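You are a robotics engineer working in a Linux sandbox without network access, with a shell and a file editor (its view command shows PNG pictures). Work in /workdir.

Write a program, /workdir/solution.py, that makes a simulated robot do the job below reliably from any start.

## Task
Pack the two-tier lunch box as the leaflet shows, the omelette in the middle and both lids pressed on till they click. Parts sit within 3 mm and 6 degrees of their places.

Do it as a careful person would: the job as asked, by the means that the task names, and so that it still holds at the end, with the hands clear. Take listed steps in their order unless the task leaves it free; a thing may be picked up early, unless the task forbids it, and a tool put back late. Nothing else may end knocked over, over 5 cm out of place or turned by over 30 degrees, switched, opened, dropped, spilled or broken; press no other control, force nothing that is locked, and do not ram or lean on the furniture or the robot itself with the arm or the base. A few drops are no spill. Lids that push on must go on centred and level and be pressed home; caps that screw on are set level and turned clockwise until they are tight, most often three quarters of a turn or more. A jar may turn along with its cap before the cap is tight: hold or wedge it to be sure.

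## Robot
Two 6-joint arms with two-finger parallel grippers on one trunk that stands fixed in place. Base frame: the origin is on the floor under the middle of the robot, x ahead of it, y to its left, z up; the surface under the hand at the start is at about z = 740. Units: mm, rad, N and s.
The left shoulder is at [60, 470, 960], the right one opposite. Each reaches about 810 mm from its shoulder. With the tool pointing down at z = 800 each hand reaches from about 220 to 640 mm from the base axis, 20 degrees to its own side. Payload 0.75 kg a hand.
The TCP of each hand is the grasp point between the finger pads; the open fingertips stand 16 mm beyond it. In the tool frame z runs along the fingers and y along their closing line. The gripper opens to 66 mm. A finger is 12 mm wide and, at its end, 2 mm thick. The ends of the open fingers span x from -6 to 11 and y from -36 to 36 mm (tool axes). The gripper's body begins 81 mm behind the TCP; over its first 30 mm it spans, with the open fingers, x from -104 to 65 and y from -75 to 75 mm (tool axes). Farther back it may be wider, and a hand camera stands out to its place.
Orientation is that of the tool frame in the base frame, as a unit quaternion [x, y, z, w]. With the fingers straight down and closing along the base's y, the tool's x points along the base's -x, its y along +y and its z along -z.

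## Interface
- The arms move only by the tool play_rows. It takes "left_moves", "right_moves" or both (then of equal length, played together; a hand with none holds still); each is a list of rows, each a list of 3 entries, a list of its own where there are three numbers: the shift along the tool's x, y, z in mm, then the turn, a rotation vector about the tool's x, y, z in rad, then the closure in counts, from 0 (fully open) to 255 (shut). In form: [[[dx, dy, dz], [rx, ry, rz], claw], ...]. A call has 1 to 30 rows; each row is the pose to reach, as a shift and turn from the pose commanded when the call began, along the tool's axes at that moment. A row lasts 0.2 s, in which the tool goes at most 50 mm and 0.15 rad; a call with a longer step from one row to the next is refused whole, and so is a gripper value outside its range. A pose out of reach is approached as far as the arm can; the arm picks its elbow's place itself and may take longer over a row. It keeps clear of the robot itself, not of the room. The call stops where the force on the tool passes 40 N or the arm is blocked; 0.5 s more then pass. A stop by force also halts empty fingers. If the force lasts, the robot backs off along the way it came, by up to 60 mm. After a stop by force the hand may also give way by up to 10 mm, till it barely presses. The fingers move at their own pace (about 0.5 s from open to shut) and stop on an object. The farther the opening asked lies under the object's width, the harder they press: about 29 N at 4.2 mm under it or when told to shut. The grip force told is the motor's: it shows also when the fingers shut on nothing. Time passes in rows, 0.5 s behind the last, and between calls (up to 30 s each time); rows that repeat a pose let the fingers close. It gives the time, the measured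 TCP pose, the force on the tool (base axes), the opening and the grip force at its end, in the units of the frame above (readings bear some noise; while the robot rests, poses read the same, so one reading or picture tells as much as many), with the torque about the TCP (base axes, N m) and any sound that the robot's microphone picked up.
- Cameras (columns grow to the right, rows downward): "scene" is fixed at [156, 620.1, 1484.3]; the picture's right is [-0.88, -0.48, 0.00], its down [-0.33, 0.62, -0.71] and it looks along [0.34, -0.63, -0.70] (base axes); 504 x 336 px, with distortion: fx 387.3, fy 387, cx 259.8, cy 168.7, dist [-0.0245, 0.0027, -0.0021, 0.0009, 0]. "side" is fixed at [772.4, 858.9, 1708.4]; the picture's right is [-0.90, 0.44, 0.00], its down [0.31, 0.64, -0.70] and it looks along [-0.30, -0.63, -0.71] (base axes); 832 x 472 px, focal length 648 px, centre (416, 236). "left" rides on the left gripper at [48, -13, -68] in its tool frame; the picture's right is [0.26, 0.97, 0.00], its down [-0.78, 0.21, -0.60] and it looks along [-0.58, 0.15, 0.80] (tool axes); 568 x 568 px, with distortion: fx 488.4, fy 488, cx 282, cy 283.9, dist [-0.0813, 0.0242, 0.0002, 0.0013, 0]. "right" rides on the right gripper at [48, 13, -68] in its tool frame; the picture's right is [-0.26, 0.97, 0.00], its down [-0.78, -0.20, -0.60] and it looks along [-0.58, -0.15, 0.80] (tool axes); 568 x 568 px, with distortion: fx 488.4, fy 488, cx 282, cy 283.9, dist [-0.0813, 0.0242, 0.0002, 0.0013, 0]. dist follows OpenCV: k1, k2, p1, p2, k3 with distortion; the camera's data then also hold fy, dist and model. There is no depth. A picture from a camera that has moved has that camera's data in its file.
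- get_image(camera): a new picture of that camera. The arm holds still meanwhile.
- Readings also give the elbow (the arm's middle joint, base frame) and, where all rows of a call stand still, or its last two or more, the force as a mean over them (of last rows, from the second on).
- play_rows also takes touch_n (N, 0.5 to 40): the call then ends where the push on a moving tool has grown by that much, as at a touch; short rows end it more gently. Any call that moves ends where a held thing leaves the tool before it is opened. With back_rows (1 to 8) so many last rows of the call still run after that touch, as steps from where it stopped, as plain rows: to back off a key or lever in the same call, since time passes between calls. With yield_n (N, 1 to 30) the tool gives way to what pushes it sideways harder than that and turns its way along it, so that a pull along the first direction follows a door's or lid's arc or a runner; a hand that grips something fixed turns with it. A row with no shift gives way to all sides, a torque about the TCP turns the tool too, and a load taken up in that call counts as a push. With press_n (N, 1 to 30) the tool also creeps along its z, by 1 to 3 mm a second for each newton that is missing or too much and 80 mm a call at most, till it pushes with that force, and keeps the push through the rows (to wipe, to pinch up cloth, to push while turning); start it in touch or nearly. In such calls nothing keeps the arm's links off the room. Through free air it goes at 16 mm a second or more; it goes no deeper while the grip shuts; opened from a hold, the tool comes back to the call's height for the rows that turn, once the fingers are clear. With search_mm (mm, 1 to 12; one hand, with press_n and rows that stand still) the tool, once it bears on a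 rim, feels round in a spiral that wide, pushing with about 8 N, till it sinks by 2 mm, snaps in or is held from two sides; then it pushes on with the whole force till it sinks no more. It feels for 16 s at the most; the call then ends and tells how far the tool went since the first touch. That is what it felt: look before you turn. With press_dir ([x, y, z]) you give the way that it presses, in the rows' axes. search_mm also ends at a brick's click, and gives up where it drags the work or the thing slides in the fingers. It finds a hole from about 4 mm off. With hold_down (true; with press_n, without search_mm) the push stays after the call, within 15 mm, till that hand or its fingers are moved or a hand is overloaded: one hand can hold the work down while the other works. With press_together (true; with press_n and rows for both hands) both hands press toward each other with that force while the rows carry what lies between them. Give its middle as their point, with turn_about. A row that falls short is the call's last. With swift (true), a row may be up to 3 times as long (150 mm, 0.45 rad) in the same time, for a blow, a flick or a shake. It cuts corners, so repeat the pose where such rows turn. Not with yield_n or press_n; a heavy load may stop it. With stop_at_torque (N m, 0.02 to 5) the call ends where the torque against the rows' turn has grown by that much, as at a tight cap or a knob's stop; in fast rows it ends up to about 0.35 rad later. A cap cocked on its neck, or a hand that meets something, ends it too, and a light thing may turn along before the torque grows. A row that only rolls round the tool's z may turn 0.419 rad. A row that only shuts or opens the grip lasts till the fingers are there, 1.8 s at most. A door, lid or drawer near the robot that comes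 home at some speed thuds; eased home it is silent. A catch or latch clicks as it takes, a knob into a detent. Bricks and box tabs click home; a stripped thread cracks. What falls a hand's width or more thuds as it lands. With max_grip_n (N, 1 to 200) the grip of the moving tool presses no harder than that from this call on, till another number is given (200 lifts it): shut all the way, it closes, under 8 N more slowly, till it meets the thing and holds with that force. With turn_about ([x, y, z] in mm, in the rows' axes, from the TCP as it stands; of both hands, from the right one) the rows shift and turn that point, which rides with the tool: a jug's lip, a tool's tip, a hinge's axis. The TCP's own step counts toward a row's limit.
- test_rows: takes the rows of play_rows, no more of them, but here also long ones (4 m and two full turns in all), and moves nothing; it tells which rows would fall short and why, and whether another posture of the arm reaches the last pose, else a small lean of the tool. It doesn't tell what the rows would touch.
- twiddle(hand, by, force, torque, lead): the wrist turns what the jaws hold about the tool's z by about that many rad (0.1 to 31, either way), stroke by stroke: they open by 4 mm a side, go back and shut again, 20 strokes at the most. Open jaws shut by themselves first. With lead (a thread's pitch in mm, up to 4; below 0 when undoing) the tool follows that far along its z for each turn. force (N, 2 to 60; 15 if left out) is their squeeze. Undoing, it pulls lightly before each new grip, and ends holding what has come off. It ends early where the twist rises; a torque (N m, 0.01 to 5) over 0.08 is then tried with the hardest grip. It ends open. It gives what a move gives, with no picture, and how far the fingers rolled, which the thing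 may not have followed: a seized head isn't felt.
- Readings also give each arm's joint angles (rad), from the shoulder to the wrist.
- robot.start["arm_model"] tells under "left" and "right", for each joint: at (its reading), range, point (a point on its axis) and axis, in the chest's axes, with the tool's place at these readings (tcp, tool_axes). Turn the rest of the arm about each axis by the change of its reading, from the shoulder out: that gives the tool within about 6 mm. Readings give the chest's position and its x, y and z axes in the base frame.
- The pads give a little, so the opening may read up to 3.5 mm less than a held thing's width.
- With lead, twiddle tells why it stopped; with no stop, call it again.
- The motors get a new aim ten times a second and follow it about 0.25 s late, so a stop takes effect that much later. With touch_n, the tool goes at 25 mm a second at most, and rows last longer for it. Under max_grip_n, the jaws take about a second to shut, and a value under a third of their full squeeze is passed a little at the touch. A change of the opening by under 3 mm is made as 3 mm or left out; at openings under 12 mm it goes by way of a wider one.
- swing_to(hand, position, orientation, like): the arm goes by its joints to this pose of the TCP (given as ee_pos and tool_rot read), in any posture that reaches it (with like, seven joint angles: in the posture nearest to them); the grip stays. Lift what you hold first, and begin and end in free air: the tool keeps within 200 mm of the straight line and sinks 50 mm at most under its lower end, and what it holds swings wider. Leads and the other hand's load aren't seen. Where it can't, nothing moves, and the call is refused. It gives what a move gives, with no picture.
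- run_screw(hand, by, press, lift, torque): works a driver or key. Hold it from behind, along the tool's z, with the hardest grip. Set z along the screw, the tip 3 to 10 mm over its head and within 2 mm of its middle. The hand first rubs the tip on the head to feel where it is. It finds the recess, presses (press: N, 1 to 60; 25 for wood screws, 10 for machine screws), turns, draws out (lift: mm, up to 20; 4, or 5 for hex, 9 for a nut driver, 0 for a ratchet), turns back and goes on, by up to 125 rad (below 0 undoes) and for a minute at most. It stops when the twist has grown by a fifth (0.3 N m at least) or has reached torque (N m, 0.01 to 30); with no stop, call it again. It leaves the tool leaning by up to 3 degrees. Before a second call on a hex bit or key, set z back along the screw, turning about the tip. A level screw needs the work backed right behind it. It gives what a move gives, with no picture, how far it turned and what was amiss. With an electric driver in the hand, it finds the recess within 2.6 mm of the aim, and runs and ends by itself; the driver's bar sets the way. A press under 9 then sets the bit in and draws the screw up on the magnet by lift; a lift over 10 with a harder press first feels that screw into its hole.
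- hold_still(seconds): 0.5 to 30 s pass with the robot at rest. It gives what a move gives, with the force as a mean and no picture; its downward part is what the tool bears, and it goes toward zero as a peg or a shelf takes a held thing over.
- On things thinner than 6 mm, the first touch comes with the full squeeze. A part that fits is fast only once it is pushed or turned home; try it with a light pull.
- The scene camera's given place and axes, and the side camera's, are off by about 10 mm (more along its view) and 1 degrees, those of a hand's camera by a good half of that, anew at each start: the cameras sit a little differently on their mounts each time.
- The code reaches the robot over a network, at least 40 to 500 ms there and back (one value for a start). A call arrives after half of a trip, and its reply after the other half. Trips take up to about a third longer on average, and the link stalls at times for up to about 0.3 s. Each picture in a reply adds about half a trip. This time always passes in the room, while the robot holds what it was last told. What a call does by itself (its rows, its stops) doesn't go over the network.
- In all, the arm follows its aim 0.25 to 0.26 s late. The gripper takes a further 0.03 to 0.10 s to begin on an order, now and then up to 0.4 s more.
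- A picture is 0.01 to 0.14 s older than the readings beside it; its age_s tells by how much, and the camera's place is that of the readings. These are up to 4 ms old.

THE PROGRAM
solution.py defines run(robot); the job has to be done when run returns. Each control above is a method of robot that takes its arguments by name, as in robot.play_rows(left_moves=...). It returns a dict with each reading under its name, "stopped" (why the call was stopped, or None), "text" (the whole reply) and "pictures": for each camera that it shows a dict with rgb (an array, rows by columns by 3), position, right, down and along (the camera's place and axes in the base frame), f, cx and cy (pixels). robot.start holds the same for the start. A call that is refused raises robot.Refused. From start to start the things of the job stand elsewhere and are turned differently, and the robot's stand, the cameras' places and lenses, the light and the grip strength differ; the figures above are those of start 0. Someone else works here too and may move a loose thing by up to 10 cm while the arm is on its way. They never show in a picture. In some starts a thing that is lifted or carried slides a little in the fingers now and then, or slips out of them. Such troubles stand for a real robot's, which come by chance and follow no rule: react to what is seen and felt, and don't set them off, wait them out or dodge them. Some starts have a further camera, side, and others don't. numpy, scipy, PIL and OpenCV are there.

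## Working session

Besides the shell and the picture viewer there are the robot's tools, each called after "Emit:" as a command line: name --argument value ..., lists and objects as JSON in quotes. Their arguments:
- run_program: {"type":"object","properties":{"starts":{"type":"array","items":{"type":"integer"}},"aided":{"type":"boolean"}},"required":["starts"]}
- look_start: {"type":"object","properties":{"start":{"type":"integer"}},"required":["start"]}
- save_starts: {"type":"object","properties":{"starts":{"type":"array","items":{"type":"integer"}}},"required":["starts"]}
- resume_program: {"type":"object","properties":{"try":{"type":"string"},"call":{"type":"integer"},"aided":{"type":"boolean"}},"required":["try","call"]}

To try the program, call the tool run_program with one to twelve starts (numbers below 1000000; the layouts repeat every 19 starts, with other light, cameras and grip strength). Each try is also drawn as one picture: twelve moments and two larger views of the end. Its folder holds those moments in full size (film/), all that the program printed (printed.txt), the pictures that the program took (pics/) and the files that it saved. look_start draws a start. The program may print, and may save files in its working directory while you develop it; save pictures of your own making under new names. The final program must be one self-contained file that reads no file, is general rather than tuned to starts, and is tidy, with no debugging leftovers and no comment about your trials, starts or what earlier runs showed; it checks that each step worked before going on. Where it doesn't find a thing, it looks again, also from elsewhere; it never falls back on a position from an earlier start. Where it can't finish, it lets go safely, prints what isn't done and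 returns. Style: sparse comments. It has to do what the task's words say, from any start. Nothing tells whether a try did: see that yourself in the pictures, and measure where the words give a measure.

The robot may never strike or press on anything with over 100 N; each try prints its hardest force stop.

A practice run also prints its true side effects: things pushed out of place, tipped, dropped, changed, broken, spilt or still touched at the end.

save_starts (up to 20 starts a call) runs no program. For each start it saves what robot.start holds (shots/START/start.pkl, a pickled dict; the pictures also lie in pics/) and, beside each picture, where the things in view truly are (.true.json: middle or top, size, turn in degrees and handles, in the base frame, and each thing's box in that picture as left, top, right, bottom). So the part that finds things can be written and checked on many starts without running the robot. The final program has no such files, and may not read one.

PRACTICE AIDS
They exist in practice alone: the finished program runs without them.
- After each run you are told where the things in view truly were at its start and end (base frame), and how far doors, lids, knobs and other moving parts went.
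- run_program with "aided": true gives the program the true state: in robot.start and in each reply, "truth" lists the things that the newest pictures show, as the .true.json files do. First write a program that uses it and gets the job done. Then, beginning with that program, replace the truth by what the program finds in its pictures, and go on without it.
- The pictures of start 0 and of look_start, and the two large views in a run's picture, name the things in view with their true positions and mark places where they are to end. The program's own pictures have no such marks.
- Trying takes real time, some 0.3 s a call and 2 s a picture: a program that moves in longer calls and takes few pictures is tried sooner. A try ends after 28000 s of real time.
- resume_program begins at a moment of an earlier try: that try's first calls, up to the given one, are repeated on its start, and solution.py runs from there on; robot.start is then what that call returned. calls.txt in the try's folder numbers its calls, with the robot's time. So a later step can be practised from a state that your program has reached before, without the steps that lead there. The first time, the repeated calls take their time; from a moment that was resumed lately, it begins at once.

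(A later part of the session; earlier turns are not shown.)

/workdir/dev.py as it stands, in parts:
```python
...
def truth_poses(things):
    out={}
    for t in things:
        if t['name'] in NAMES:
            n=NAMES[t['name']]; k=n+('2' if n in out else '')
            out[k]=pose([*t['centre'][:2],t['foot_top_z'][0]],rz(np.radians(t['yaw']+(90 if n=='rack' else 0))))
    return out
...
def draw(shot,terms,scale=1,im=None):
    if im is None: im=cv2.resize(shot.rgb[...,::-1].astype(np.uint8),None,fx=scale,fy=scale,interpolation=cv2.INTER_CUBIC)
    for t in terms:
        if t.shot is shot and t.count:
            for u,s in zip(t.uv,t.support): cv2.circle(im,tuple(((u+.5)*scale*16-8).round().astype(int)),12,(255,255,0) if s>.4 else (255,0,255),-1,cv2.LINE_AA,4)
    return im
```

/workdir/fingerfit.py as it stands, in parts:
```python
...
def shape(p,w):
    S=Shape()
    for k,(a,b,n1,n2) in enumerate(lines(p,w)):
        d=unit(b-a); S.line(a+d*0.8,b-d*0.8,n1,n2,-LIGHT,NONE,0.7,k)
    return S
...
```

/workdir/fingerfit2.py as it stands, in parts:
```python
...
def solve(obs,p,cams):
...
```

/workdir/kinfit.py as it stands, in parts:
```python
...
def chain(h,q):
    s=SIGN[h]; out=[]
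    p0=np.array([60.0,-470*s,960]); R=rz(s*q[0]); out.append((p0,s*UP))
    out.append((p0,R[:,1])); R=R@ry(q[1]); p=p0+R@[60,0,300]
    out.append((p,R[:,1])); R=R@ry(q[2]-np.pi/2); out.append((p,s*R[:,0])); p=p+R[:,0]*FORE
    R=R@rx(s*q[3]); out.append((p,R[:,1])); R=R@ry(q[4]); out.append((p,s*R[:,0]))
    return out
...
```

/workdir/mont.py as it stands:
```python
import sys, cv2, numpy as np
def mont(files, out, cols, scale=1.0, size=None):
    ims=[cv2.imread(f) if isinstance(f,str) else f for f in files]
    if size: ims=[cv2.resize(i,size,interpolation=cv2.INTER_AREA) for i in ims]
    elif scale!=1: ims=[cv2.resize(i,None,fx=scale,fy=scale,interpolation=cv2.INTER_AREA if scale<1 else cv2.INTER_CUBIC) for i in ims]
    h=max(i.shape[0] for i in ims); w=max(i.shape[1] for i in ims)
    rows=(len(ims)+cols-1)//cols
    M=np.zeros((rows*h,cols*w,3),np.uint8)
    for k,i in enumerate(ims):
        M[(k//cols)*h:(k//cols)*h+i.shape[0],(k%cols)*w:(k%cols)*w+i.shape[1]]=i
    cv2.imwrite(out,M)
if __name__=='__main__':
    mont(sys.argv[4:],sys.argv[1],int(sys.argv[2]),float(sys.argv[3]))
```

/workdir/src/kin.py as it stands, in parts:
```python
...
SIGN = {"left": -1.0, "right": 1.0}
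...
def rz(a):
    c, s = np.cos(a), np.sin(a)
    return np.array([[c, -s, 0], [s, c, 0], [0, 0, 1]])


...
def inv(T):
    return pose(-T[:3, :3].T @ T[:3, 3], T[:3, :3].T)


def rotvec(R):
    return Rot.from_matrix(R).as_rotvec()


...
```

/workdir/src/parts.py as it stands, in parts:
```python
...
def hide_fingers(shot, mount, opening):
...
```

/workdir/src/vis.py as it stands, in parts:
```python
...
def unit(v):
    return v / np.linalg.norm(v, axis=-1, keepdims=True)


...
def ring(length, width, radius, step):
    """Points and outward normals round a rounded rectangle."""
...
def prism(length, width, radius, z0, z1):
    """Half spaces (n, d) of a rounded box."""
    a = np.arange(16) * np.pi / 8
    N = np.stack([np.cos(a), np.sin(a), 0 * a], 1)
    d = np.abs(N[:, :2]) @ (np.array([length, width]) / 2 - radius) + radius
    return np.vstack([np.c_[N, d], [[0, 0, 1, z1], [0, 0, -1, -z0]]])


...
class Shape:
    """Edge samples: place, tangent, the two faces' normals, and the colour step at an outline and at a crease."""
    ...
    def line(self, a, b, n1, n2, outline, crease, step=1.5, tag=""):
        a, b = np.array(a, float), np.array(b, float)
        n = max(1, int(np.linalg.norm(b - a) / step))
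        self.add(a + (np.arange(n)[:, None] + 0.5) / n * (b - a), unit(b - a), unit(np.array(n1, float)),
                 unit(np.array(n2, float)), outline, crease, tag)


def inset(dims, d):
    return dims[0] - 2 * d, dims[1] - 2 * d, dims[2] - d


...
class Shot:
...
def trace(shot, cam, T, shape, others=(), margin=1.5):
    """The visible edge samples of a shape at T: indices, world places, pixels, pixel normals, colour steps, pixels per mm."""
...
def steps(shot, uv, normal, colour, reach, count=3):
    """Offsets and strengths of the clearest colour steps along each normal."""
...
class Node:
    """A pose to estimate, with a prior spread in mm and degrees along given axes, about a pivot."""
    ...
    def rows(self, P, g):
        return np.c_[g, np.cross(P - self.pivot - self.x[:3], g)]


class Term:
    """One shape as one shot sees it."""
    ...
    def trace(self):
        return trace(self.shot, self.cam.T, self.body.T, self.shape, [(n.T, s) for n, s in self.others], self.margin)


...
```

View /workdir/v/a.png

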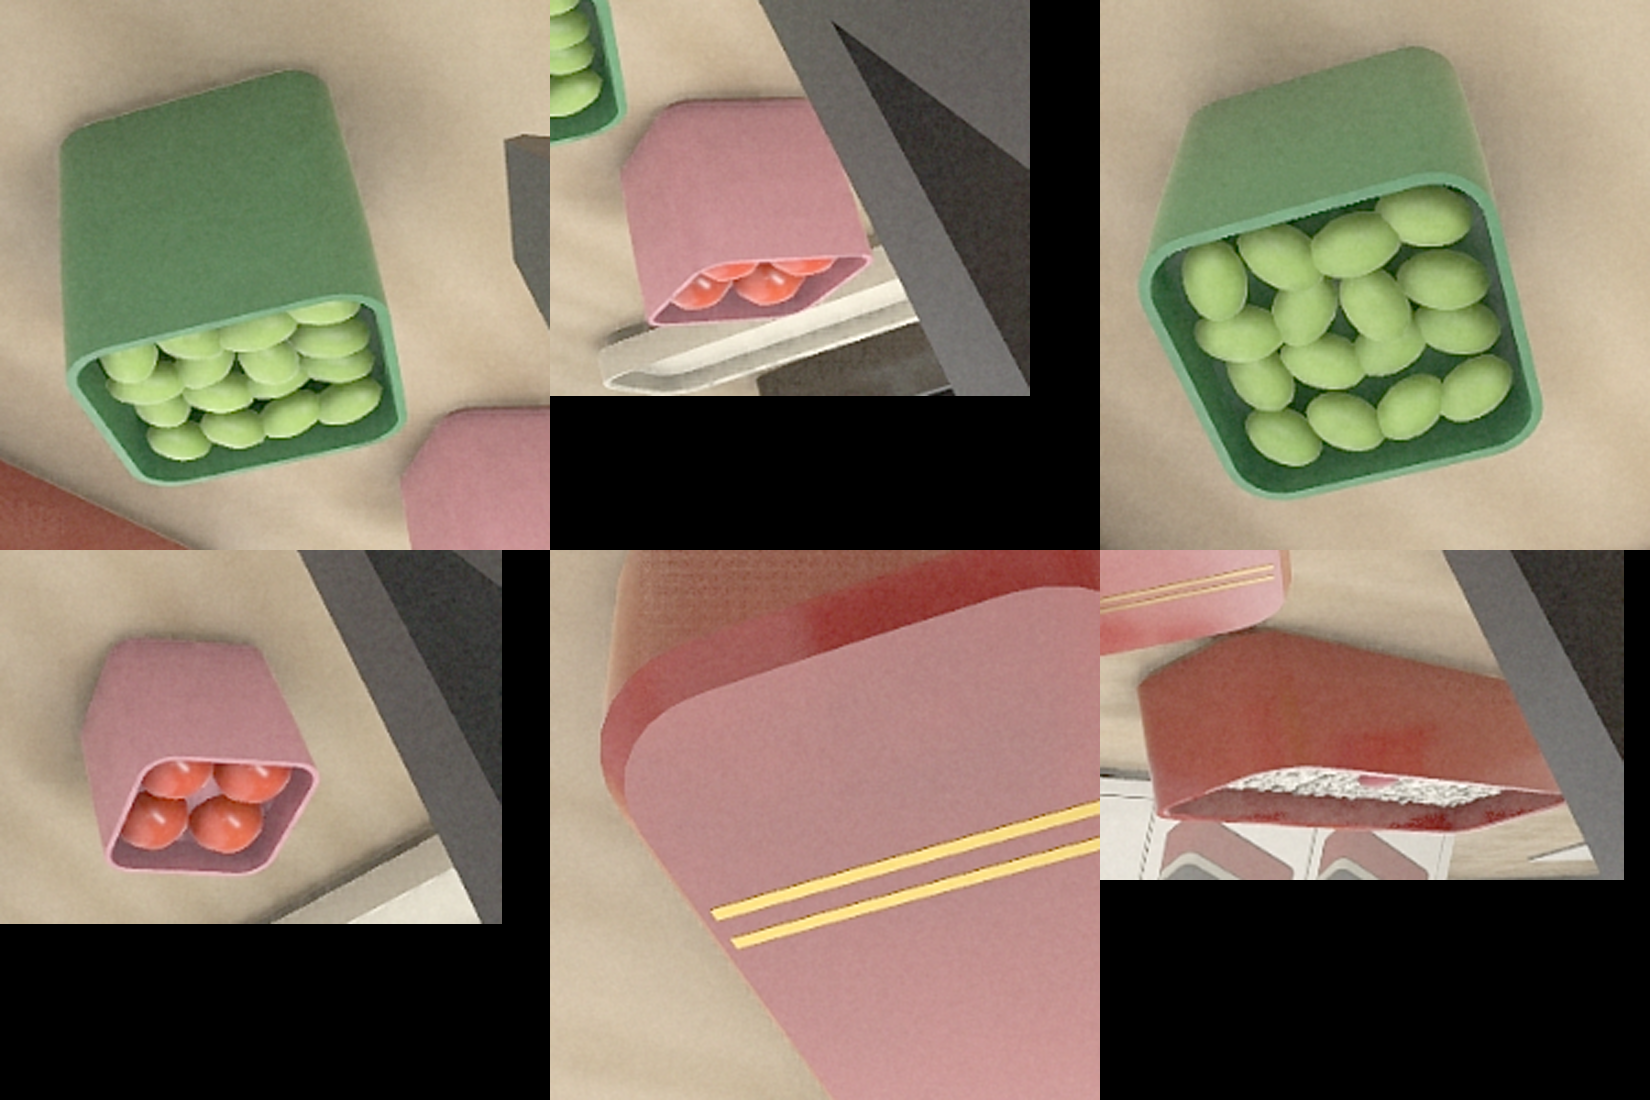

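View /workdir/v/b.png

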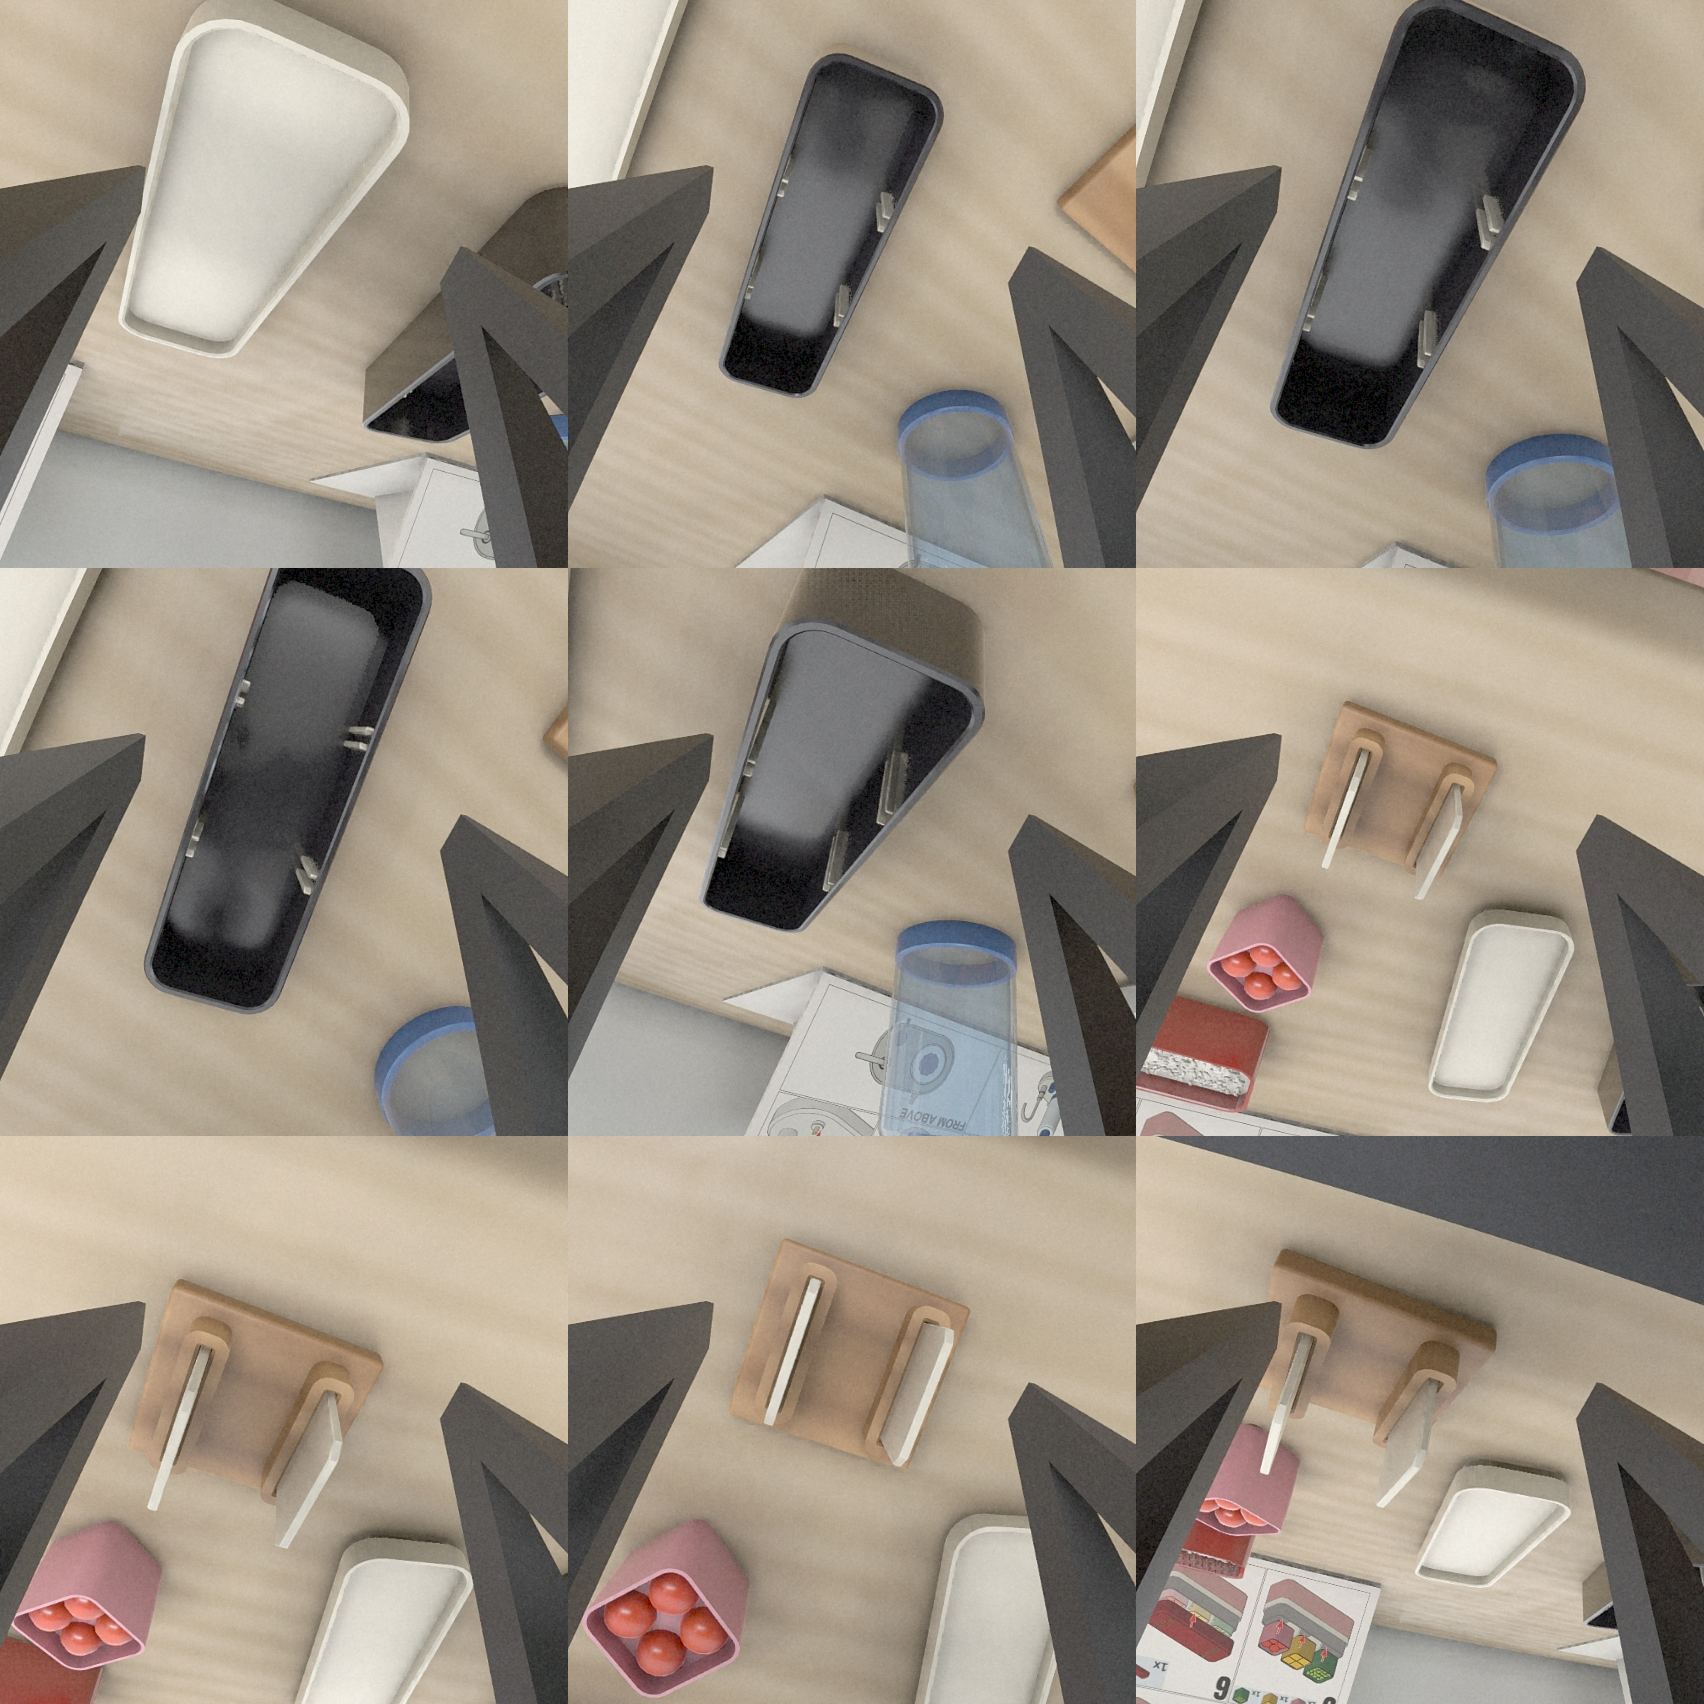

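```bash
cd /workdir && cat > bundle.py <<'EOF'
exec(open('dev.py').read())
import scipy.sparse as sp, scipy.sparse.linalg as spl
def loft(dims,profile,first=(0,-1),last=(0,1)):
    """profile: (inset,z,outline,crease,tag)"""
    s=Shape(); P,N=ring(*dims,2.5)
    pts=np.array([p[:2] for p in profile],float); d=np.diff(pts,axis=0)
    faces=[first]+[unit(np.array([v[1],v[0]])) for v in d]+[last]
    for k,(i,z,o,c,tag) in enumerate(profile):
        n=[f[0]*N+f[1]*UP for f in faces[k:k+2]]
        if faces[k][1]<faces[k+1][1]: n=n[::-1]
        s.add(P-i*N+z*UP,np.cross(UP,N),n[0],n[1],o,c,tag)
    return s
def wall(s,dims,i0,z0,i1,z1,o,n=8):
    half=np.array([dims[0],dims[1],0])/2-[dims[2],dims[2],0]
    t=((np.arange(n)+.5)/n)[:,None]; f=unit(np.array([z1-z0,i1-i0]))
    for a in (np.arange(48)+.5)*np.pi/24:
        m=rz(a)[:,0]
        s.add(np.sign(m)*half+(dims[2]-i0-(i1-i0)*t)*m+(z0+(z1-z0)*t)*UP,unit((z1-z0)*UP-(i1-i0)*m),rz(a-np.pi/48)@[f[0],0,f[1]],rz(a+np.pi/48)@[f[0],0,f[1]],o,NONE,'wall')
def tubp(p,k,dims,H,col,inner):
    s=loft(dims,[(p[k+'fi'],p[k+'fz'],col,NONE,'foot'),(0,H,col,LIGHT*.7,'top'),(p[k+'w'],H,inner,LIGHT*.7,'inner')],last=(-1,0))
    wall(s,dims,p[k+'fi'],p[k+'fz'],0,H,col); s.solids.append(prism(*inset(dims,max(p[k+'fi'],0)),p[k+'fz'],H)); return s
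def build(p):
    S={}
    S['rice']=tubp(p,'r',(p['rL'],p['rW'],p['rR']),p['rH'],RED,RED)
    S['inner']=tubp(p,'i',(p['iL'],p['iW'],p['iR']),p['iH'],WHITE,LIGHT)
    S['upper']=s=tubp(p,'u',(p['uL'],p['uW'],p['uR']),p['uH'],-LIGHT,LIGHT)
    for n,c in (('bean',GREEN),('omelette',YELLOW),('tomato',RED)): S[n]=tubp(p,'c',(p['cW'],p['cW'],p['cR']),p['cH'],c,LIGHT)
    d=(p['lL'],p['lW'],p['lR'])
    S['lid']=s=loft(d,[(p['lfi'],p['lfz'],RED,NONE,'foot'),(0,p['lz'],RED,NONE,'shoulder'),(p['li'],p['lH'],RED,LIGHT,'top')])
    wall(s,d,p['lfi'],p['lfz'],0,p['lz'],RED); s.solids.append(prism(*d,0,p['lz']))
    for x,side in ((p['s0'],-1),(p['s1'],1),(p['s2'],-1),(p['s3'],1)):
        for end in (1,-1): s.line([end*x,-20,p['lH']],[end*x,20,p['lH']],UP,UP+[0.02*side*end,0,0],NONE,[0,1.2,-0.6],3,'stripe')
    s=Shape(); a,H=p['dW']/2,p['dH']
    outline=np.array([[a,0,14],[a,0,H-p['dcz']],[a-p['dcx'],0,H],[p['dcx']-a,0,H],[-a,0,H-p['dcz']],[-a,0,14]])
    normals=[np.cross([0,1,0],unit(b-a)) for a,b in zip(outline,outline[1:])]; normals=[n*np.sign(n@(a-[0,0,20])) for n,a in zip(normals,outline)]
    for k,(a,b,n) in enumerate(zip(outline,outline[1:],normals)):
        for y in (1,-1):
            o=np.array([0,p['dT']/2*y,0]); m=[14,5,24,5,14][k]
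            s.add(a+o+(np.arange(m)[:,None]+.5)/m*(b-a),unit(b-a),n,[0,y,0],WHITE,LIGHT*(n[2]>.4),'top' if k==2 else 'side')
        if k:
            nn=sorted(normals[k-1:k+1],key=lambda v:-v[2]); s.add(a+np.array([-.7,0,.7])[:,None]*[0,1,0],[0,1,0],nn[0],nn[1],WHITE,LIGHT,'end')
    s.solids.append(np.array([list(n)+[n@a] for n,a in zip(normals,outline)]+[[0,1,0,1.5],[0,-1,0,1.5],[0,0,-1,0]]))
    S['divider']=s
    d=(p['kL'],p['kW'],p['kR']); B=RED+YELLOW*.5
    S['rack']=s=loft(d,[(0,p['kfz'],B,NONE,'foot'),(0,p['kH'],B,LIGHT,'top')]); s.solids=SHAPES['rack'].solids
    return S
p=dict(rL=172,rW=58,rR=12,rH=42,rfi=0,rfz=0,rw=2, iL=172,iW=58,iR=12,iH=18,ifi=0,ifz=8,iw=2.4, uL=166,uW=52,uR=9,uH=32,ufi=0,ufz=1,uw=2, cW=44,cR=7,cH=42,cfi=.5,cfz=2,cw=1.5,
 lL=172,lW=58,lR=12,lH=28,lz=25,li=3,lfi=0,lfz=0,s0=51,s1=53,s2=56,s3=58,dW=45,dH=41,dT=3,dcx=4,dcz=6,kL=68,kW=74,kR=2.5,kH=10,kfz=0)
p={k:v+.013 for k,v in p.items()}
if os.path.exists('dims.pkl') and 'fresh' not in sys.argv: p.update(pickle.load(open('dims.pkl','rb')))
nominal=dict(rL=172,rW=58,rH=42,iL=172,iW=58,iH=18,uL=166,uW=52,uH=32,cW=44,cH=42,lL=172,lW=58,lH=28,dW=45,dH=41,dT=3)
p0=dict(p,**nominal); keys=list(p); sig=np.array([.1 if k in nominal else 2 for k in keys])
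D=pickle.load(open('camfit.pkl','rb')); terms=[]; cams=[]; bodies=[]
for run,rec in D.items():
    LOG,PICS=pickle.load(open(f'runs/{run}/log.pkl','rb')); TP=truth_poses(PICS[0]['truth'])
    B={n:Node(T,[.4,.4,.02,.02,.02,.4] if 'divider' not in n else [.6,.6,.1,2,2,1]) for n,T in TP.items()}; bodies+=B.values()
    for r in rec:
        shot=Shot(PICS[r['k']]['pic']); hide_fingers(shot,r['M'],66); shot.rgb=shot.rgb.astype(np.uint8) if 0 else shot.rgb
        cam=Node(r['true']@r['M'],[10,10,10,3,3,3],r['tool'][:3,3]); cams.append(cam); r['cam']=cam
        for n in B:
            if np.linalg.norm(TP[n][:3,3]-r['tool'][:3,3])<330:
                t=Term(shot,cam,B[n],None,[(B[m],SHAPES[m.rstrip('2')]) for m in B if m!=n]); t.name=n.rstrip('2'); terms.append(t)
    del PICS
nodes=cams+bodies; off={n:6*k for k,n in enumerate(nodes)}; n0=6*len(nodes); size=n0+len(keys)
for width in (3,2.5,2,2,1.5,1.5,1.2,1.,1.,.8,.8):
    S=build(p); dS={}
    for j,k in enumerate(keys):
        S2=build(dict(p,**{k:p[k]+1e-4}))
        for n in S:
            d=(S2[n].E[:,0]-S[n].E[:,0])*1e4
            if np.abs(d).max()>1e-3: dS.setdefault(n,[]).append((j,d))
    H=np.zeros((size,size)); g=np.zeros(size); stat={}
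    for n in nodes: H[off[n]:off[n]+6,off[n]:off[n]+6]+=n.info; g[off[n]:off[n]+6]-=n.info@n.x
    H[n0:,n0:]+=np.diag(sig**-2); g[n0:]-=np.array([p[k]-p0[k] for k in keys])*sig**-2
    for t in terms:
        t.shape=S[t.name]; t.index,P,t.uv,t.normal,colour,gr=t.trace(); t.count=len(P)
        if not len(P): continue
        d,s=steps(t.shot,t.uv,t.normal,colour,int(2.5*width+1.5))
        like=s*np.exp(-.5*(d/width)**2); w=like/(like.sum(1,keepdims=True)+.15)/(6*width**2); t.support=like.max(1)
        J=np.c_[t.body.rows(P,gr),-t.cam.rows(P,gr),np.array([((v[t.index]@t.body.T[:3,:3].T)*gr).sum(1) for j,v in dS[t.name]]).T]
        ix=np.r_[off[t.body]+np.arange(6),off[t.cam]+np.arange(6),[n0+j for j,v in dS[t.name]]]
        H[np.ix_(ix,ix)]+=(J*w.sum(1)[:,None]).T@J; g[ix]+=J.T@(w*d).sum(1)
        for i,su in zip(t.index,t.support): stat.setdefault((t.name,t.shape.tags[i]),[]).append(su)
    dx=np.linalg.solve(H,g)*1.3
    for n in nodes: n.set(n.x+dx[off[n]:off[n]+6])
    for j,k in enumerate(keys): p[k]+=dx[n0+j]
    print(width,np.mean(np.concatenate(list(stat.values()))))
sd=np.sqrt(np.diag(np.linalg.inv(H))[n0:])
print(' '.join(f'{k}={p[k]:.2f}({s:.2f})' for k,s in zip(keys,sd)))
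print({k:round(float(np.mean(v)),2) for k,v in sorted(stat.items())})
pickle.dump(p,open('dims.pkl','wb'))
for run,rec in D.items():
    for r in rec: r['true']=r.pop('cam').T@inv(r['M'])
pickle.dump(D,open('camfit.pkl','wb'))
shots=list(dict.fromkeys(t.shot for t in terms))
mont([draw(s,terms) for s in shots[1:38:3]][:12],'v/a.png',4,0.85)
EOF
cp camfit.pkl camfit0.pkl; time python bundle.py fresh
```

```text
3 0.7929558831071993
2.5 0.8361303638744623
2 0.8266610938421306
2 0.8363211881505683
1.5 0.8069124582418702
1.5 0.814086449458508
1.2 0.784878130371755
1.0 0.7602067851423584
1.0 0.7626588880869785
0.8 0.722854681771631
0.8 0.7271643481749837
rL=171.94(0.07) rW=57.93(0.05) rR=15.37(0.09) rH=42.03(0.06) rfi=0.15(0.05) rfz=2.69(0.10) rw=2.55(0.02) iL=172.10(0.08) iW=58.14(0.05) iR=15.26(0.10) iH=18.04(0.06) ifi=0.25(0.05) ifz=6.04(0.11) iw=2.69(0.03) uL=165.82(0.08) uW=51.83(0.05) uR=12.50(0.10) uH=31.75(0.06) ufi=0.02(0.05) ufz=1.36(0.11) uw=2.61(0.03) cW=43.98(0.04) cR=8.07(0.07) cH=42.05(0.06) cfi=0.87(0.04) cfz=1.84(0.11) cw=1.47(0.02) lL=172.02(0.08) lW=57.90(0.07) lR=15.39(0.13) lH=28.13(0.07) lz=23.92(0.25) li=2.39(0.05) lfi=0.15(0.07) lfz=-0.20(0.12) s0=52.16(0.05) s1=53.99(0.06) s2=57.20(0.06) s3=59.03(0.06) dW=44.93(0.06) dH=41.01(0.08) dT=2.92(0.03) dcx=3.84(0.07) dcz=4.13(0.12) kL=67.55(0.09) kW=73.57(0.10) kR=2.36(0.27) kH=9.20(0.11) kfz=0.93(0.14)
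{('bean', 'foot'): 0.83, ('bean', 'inner'): 0.86, ('bean', 'top'): 0.77, ('bean', 'wall'): 0.82, ('divider', 'end'): 0.53, ('divider', 'side'): 0.75, ('divider', 'top'): 0.93, ('inner', 'foot'): 0.91, ('inner', 'inner'): 0.54, ('inner', 'top'): 0.78, ('inner', 'wall'): 0.66, ('lid', 'foot'): 0.87, ('lid', 'shoulder'): 0.82, ('lid', 'stripe'): 0.87, ('lid', 'top'): 0.76, ('lid', 'wall'): 0.63, ('omelette', 'foot'): 0.78, ('omelette', 'inner'): 0.85, ('omelette', 'top'): 0.72, ('omelette', 'wall'): 0.81, ('rack', 'foot'): 0.79, ('rack', 'top'): 0.72, ('rice', 'foot'): 0.76, ('rice', 'inner'): 0.55, ('rice', 'top'): 0.71, ('rice', 'wall'): 0.65, ('tomato', 'foot'): 0.69, ('tomato', 'inner'): 0.95, ('tomato', 'top'): 0.68, ('tomato', 'wall'): 0.59, ('upper', 'foot'): 0.79, ('upper', 'inner'): 0.68, ('upper', 'top'): 0.59, ('upper', 'wall'): 0.7}
real	0m33.358s
user	0m32.815s
sys	0m0.746s
```

```bash
cd /workdir && python kinfit.py | head -36
```

```text
== mode 
005_start1 left 20 rms [1.27 1.24 1.73 0.28 0.22 0.17] x [-1.31 -0.43  0.2   3.84 -0.05  3.11]
005_start1 right 18 rms [1.05 2.26 0.98 0.22 0.16 0.17] x [ 0.04 -0.8   1.13  1.85 -2.3   0.56]
005_start12 left 19 rms [0.8  1.97 1.39 0.16 0.17 0.09] x [-0.25  0.96 -1.7  -1.05  2.94 -0.5 ]
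005_start12 right 20 rms [0.95 0.59 0.61 0.21 0.16 0.09] x [-1.43 -0.4   0.49  3.7   0.19  2.75]
005_start14 left 18 rms [0.63 0.88 1.03 0.19 0.2  0.09] x [ 0.69  0.24 -0.16 -1.85  0.3  -0.15]
005_start14 right 18 rms [0.9  0.66 0.67 0.24 0.13 0.08] x [-0.74 -0.32  0.7   2.03 -0.54  0.04]
== mode s
005_start1 left 20 rms [1.27 1.02 1.67 0.25 0.21 0.17] x [-1.32  0.03 -1.21  3.85 -0.1   3.09 -0.5   3.61  0.41 -0.71]
005_start1 right 18 rms [1.06 1.91 0.96 0.25 0.2  0.17] x [ 0.02 -1.01  0.43  1.84 -2.39  0.52  0.13  2.18  0.83 -1.27]
005_start12 left 19 rms [0.6  1.72 0.61 0.24 0.21 0.08] x [-0.25  1.5  -0.83 -1.07  3.03 -0.49 -0.46 -2.54 -1.15 -0.34]
005_start12 right 20 rms [0.95 0.56 0.62 0.2  0.18 0.09] x [-1.43 -0.59  0.83  3.71  0.22  2.75  0.2  -0.9   0.49  0.22]
005_start14 left 18 rms [0.71 0.84 1.1  0.18 0.18 0.1 ] x [ 0.7   0.12 -0.27 -1.89  0.28 -0.13  0.11  0.37 -0.62  0.13]
005_start14 right 18 rms [0.8  0.6  0.55 0.26 0.16 0.07] x [-0.74 -0.46  0.56  2.01 -0.53  0.06  0.12  0.35  0.56  0.18]
== mode t
005_start1 left 20 rms [1.44 1.09 1.61 0.25 0.24 0.17] x 
005_start1 right 18 rms [0.99 2.21 1.02 0.2  0.22 0.15] x 
005_start12 left 19 rms [0.94 2.02 0.98 0.22 0.18 0.11] x 
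005_start12 right 20 rms [0.85 0.48 0.61 0.11 0.15 0.09] x 
005_start14 left 18 rms [0.47 0.46 0.95 0.2  0.18 0.08] x 
005_start14 right 18 rms [0.68 0.45 0.59 0.17 0.14 0.09] x 
== mode st
005_start1 left 20 rms [1.35 0.92 1.58 0.23 0.22 0.18] x [-1.25 -0.09 -1.06  3.74 -0.35  2.62 -0.46  3.89  0.24 -0.73]
005_start1 right 18 rms [0.92 1.9  1.03 0.23 0.23 0.13] x [-0.05 -1.23  0.38  1.72 -2.14  0.47  0.27  2.05  0.96 -0.66]
005_start12 left 19 rms [0.7  1.8  0.59 0.26 0.21 0.08] x [-0.21  1.27 -0.73 -1.1   3.04 -0.53 -0.36 -2.65 -1.02 -0.17]
005_start12 right 20 rms [0.88 0.46 0.61 0.11 0.15 0.09] x [-1.35 -0.55  0.77  3.54  0.07  2.49  0.2  -0.7   0.06  0.06]
005_start14 left 18 rms [0.48 0.43 1.   0.18 0.18 0.09] x [ 0.51  0.   -0.02 -1.91  0.41 -0.23  0.19 -0.42 -0.27  0.27]
005_start14 right 18 rms [0.66 0.42 0.55 0.18 0.15 0.09] x [-0.71 -0.42  0.44  1.86 -0.54  0.08  0.17  0.26  0.27 -0.01]
== mode stb
005_start1 left 20 rms [0.75 0.7  1.5  0.22 0.18 0.15] x 
005_start1 right 18 rms [0.45 0.41 0.29 0.12 0.16 0.09] x 
005_start12 left 19 rms [0.36 0.37 0.38 0.11 0.13 0.07] x 
005_start12 right 20 rms [0.35 0.33 0.43 0.08 0.11 0.08] x 
005_start14 left 18 rms [0.47 0.28 0.4  0.11 0.15 0.1 ] x 
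005_start14 right 18 rms [0.24 0.22 0.38 0.14 0.12 0.08] x 
== mode stg
```

View /workdir/v/a.png

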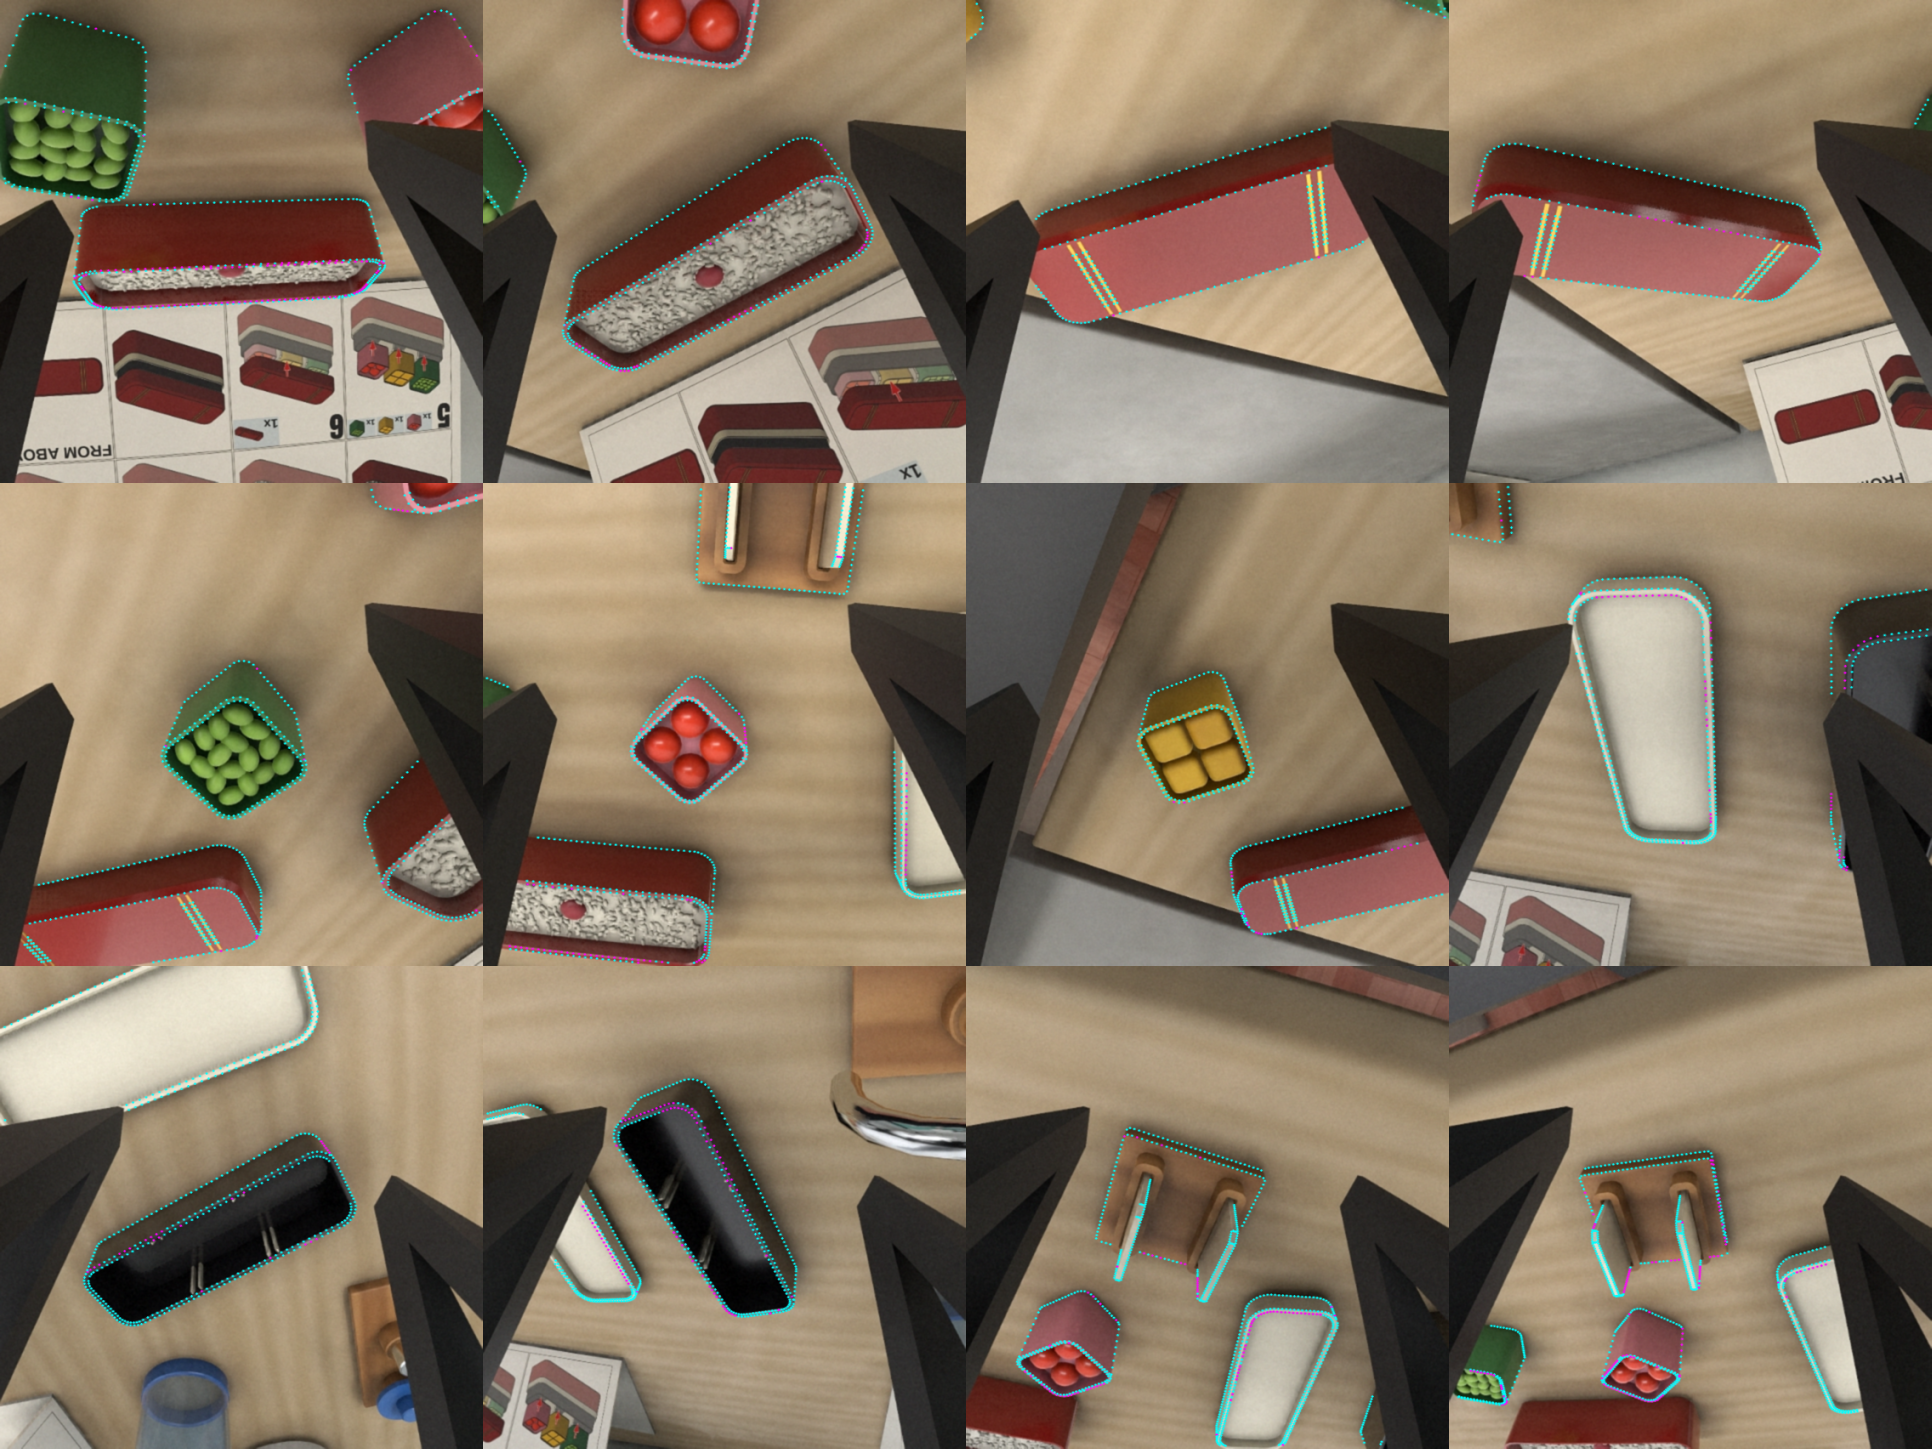

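```bash
cd /workdir && cat > kinfit3.py <<'EOF'
exec(open('kinfit.py').read().split("W=np.r_")[0])
f0=feats
def feats(h,q,T,mode,prev=None):
    F,pri=f0(h,q,T,mode); cols=list(F.T); pri=list(pri); ch=chain(h,q)
    if 'p' in mode:
        for k in range(3): e=np.eye(3)[k]; cols.append(np.r_[e,0,0,0]); pri.append(5)
    if 'r' in mode:
        for k in range(2): e=np.eye(3)[k]; cols.append(np.r_[np.cross(e,T[:3,3]-ch[0][0]),e]); pri.append(.01)
    if 'l' in mode:
        for a,b in ((1,2),(2,4)): cols.append(np.r_[unit(ch[b][0]-ch[a][0]),0,0,0]); pri.append(2)
    if 'k' in mode:
        for k in range(6): cols.append(F[:,k]*np.sign(q[k]-prev[k])); pri.append(.003)
    if 'c' in mode:
        for k in range(3): cols.append(np.r_[np.cross(T[:3,k],T[:3,:3]@[-30,0,60]*0),T[:3,k]]); pri.append(.01)
    return np.array(cols).T,np.array(pri)
W=np.r_[[1/.4]*3,[1/.002]*3]
for mode in ('p','r','pr','tp','tr','stp','str','stpr','tpr','stprl','stprk','stprg','stprh'):
  print('== mode',mode); allr=[]
  for run,rec in D.items():
    for h in SIGN:
        R=[r for r in rec if r['h']==h]
        A=[];b=[];prev=R[0]['q']
        for r in R:
            F,pri=feats(h,r['q'],r['tool'],mode,prev); prev=r['q']; A.append(F); b.append(np.r_[r['true'][:3,3]-r['tool'][:3,3],rotvec(r['true'][:3,:3]@r['tool'][:3,:3].T)])
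        A=np.array(A);b=np.array(b); res=[]
        ok=np.ones(len(R),bool)
        if run=='005_start1' and h=='left': ok[13]=False
        for k in np.flatnonzero(ok):
            m=(np.arange(len(R))!=k)&ok
            AA=(A[m]*W[:,None]).reshape(-1,len(pri)); x=np.linalg.solve(AA.T@AA+np.diag(pri**-2.),AA.T@(b[m]*W).ravel())
            res.append(b[k]-A[k]@x)
        res=np.array(res); res[:,3:]*=57.3; allr.append(res)
        if mode in('stpr','tpr','stprk'): print(run,h,np.sqrt((res**2).mean(0)),'x',np.where(pri<1,57.3*x,x))
  print('   rms',np.sqrt((np.vstack(allr)**2).mean(0)))
EOF
python kinfit3.py
```

```text
== mode p
   rms [0.64 0.83 0.94 0.21 0.18 0.12]
== mode r
   rms [0.96 1.34 0.97 0.19 0.17 0.11]
== mode pr
   rms [0.63 0.72 0.71 0.17 0.15 0.1 ]
== mode tp
   rms [0.5  0.51 0.88 0.17 0.17 0.11]
== mode tr
   rms [0.94 1.2  0.9  0.18 0.18 0.11]
== mode stp
   rms [0.45 0.45 0.86 0.17 0.17 0.11]
== mode str
   rms [0.87 1.01 0.81 0.2  0.18 0.1 ]
== mode stpr
005_start1 left [0.7  0.68 1.49 0.22 0.19 0.15] x [-0.99 -0.33 -0.67  3.37  0.18  2.95 -0.08  0.9  -0.08 -0.82 -1.04 -0.84 -0.58 -0.11  0.18 -0.65  0.31  3.93 -2.19 -0.27  0.49]
005_start1 right [0.48 0.38 0.27 0.12 0.14 0.09] x [-0.51 -0.84 -0.28  1.26 -1.85  0.18  0.    0.39  0.8   0.07  0.24  0.8   1.61 -0.03  0.15  0.06 -7.36 -1.23  0.53 -0.22  0.75]
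005_start12 left [0.38 0.35 0.36 0.1  0.13 0.07] x [ 0.39 -0.5  -0.08 -1.12  2.76  0.22  0.09 -0.45 -0.09 -0.12  0.75  0.02  1.29 -0.03 -0.07  0.07  8.77 -0.21 -0.86  0.1   0.27]
005_start12 right [0.34 0.33 0.42 0.08 0.11 0.08] x [-1.06  0.07  0.69  3.48  0.11  2.76  0.2  -1.6   0.01  0.14  0.11  0.48 -0.42 -0.06  0.29  0.43  0.68 -3.84  0.27  0.36 -0.12]
005_start14 left [0.44 0.29 0.37 0.11 0.14 0.09] x [ 0.59  0.73  0.27 -1.61  0.54 -0.1   0.19 -1.5   0.31 -0.04  1.32 -0.81  0.36  0.09  0.08  0.23  0.26  0.71 -1.03 -0.2  -0.83]
005_start14 right [0.22 0.24 0.4  0.14 0.12 0.08] x [-0.59  0.77  0.01  2.02 -0.57  0.14 -0.19  0.3   0.29 -0.12  0.65  0.65  0.27 -0.16  0.3   0.07 -0.11 -2.91  0.94  0.29 -0.49]
   rms [0.45 0.41 0.69 0.13 0.14 0.1 ]
== mode tpr
005_start1 left [0.79 0.74 1.45 0.22 0.21 0.14] x [-1.   -0.43 -0.39  3.32  0.24  3.   -1.11 -0.81  1.08 -0.09  0.15 -0.6  -0.06  3.94 -0.63 -0.25  0.56]
005_start1 right [0.51 0.44 0.24 0.1  0.15 0.1 ] x [-0.51 -0.81 -0.21  1.29 -1.83  0.15  0.21  0.82  0.78 -0.02  0.15  0.09 -7.54 -1.47 -0.26 -0.24  0.77]
005_start12 left [0.37 0.34 0.36 0.1  0.12 0.07] x [ 0.39 -0.37 -0.23 -1.11  2.7   0.21  0.75  0.01  1.49 -0.03 -0.07  0.06  8.79 -0.19 -0.32  0.09  0.24]
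005_start12 right [0.36 0.35 0.43 0.08 0.1  0.09] x [-1.05  0.23  0.14  3.48  0.03  2.8   0.18  0.62 -0.25 -0.07  0.29  0.4   1.   -3.86  0.76  0.34 -0.12]
005_start14 left [0.51 0.31 0.38 0.1  0.13 0.09] x [ 0.59  0.86 -0.21 -1.64  0.4  -0.13  1.25 -0.76  0.28  0.08  0.09  0.21  0.21  0.51 -0.51 -0.18 -0.78]
005_start14 right [0.25 0.24 0.37 0.13 0.13 0.07] x [-0.59  0.35  0.17  2.02 -0.49  0.16  0.66  0.57 -0.13 -0.16  0.31  0.05 -0.03 -2.66 -0.33  0.21 -0.42]
   rms [0.5  0.43 0.67 0.13 0.14 0.1 ]
== mode stprl
   rms [0.44 0.41 0.68 0.13 0.14 0.1 ]
== mode stprk
005_start1 left [0.69 0.71 1.52 0.19 0.17 0.12] x [-0.96 -0.53 -0.46  3.35  0.25  2.9   0.02  0.42 -0.46 -0.91 -0.95 -0.87 -0.82 -0.12  0.19 -0.71  0.67  3.89 -3.16 -0.29  0.5   0.   -0.03 -0.07 -0.05 -0.08 -0.09]
005_start1 right [0.46 0.37 0.27 0.12 0.14 0.1 ] x [-0.49 -0.79 -0.23  1.26 -1.84  0.2   0.05  0.29  0.78  0.22  0.31  0.77  1.56 -0.02  0.17  0.06 -7.22 -1.19  0.33 -0.13  0.68  0.   -0.02 -0.03 -0.05  0.   -0.03]
005_start12 left [0.39 0.32 0.3  0.11 0.13 0.08] x [ 0.38 -0.59 -0.07 -1.14  2.77  0.23  0.17 -0.54 -0.3  -0.22  0.73  0.05  1.34 -0.04 -0.07  0.07  8.6  -0.22 -0.77  0.11  0.32 -0.   -0.02  0.02 -0.03  0.   -0.01]
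005_start12 right [0.35 0.33 0.44 0.09 0.11 0.09] x [-1.07  0.15  0.72  3.49  0.08  2.76  0.15 -1.66  0.04  0.32  0.11  0.45 -0.36 -0.05  0.29  0.43  0.67 -3.82  0.52  0.37 -0.13  0.    0.02  0.01  0.01  0.03  0.01]
005_start14 left [0.44 0.31 0.39 0.11 0.14 0.09] x [ 0.59  0.71  0.32 -1.61  0.54 -0.13  0.2  -1.62  0.23  0.06  1.29 -0.83  0.42  0.09  0.07  0.21  0.26  0.68 -0.97 -0.2  -0.83  0.   -0.   -0.01 -0.02  0.01 -0.03]
005_start14 right [0.25 0.24 0.4  0.15 0.12 0.06] x [-0.57  0.64  0.05  2.02 -0.53  0.1  -0.12  0.18  0.15 -0.26  0.72  0.68  0.06 -0.18  0.32  0.12  0.01 -2.93  0.37  0.26 -0.48 -0.01 -0.02 -0.04 -0.04 -0.06 -0.04]
   rms [0.45 0.41 0.7  0.13 0.14 0.09]
== mode stprg
   rms [0.43 0.42 0.7  0.13 0.14 0.09]
== mode stprh
   rms [0.45 0.45 0.72 0.13 0.14 0.09]
```

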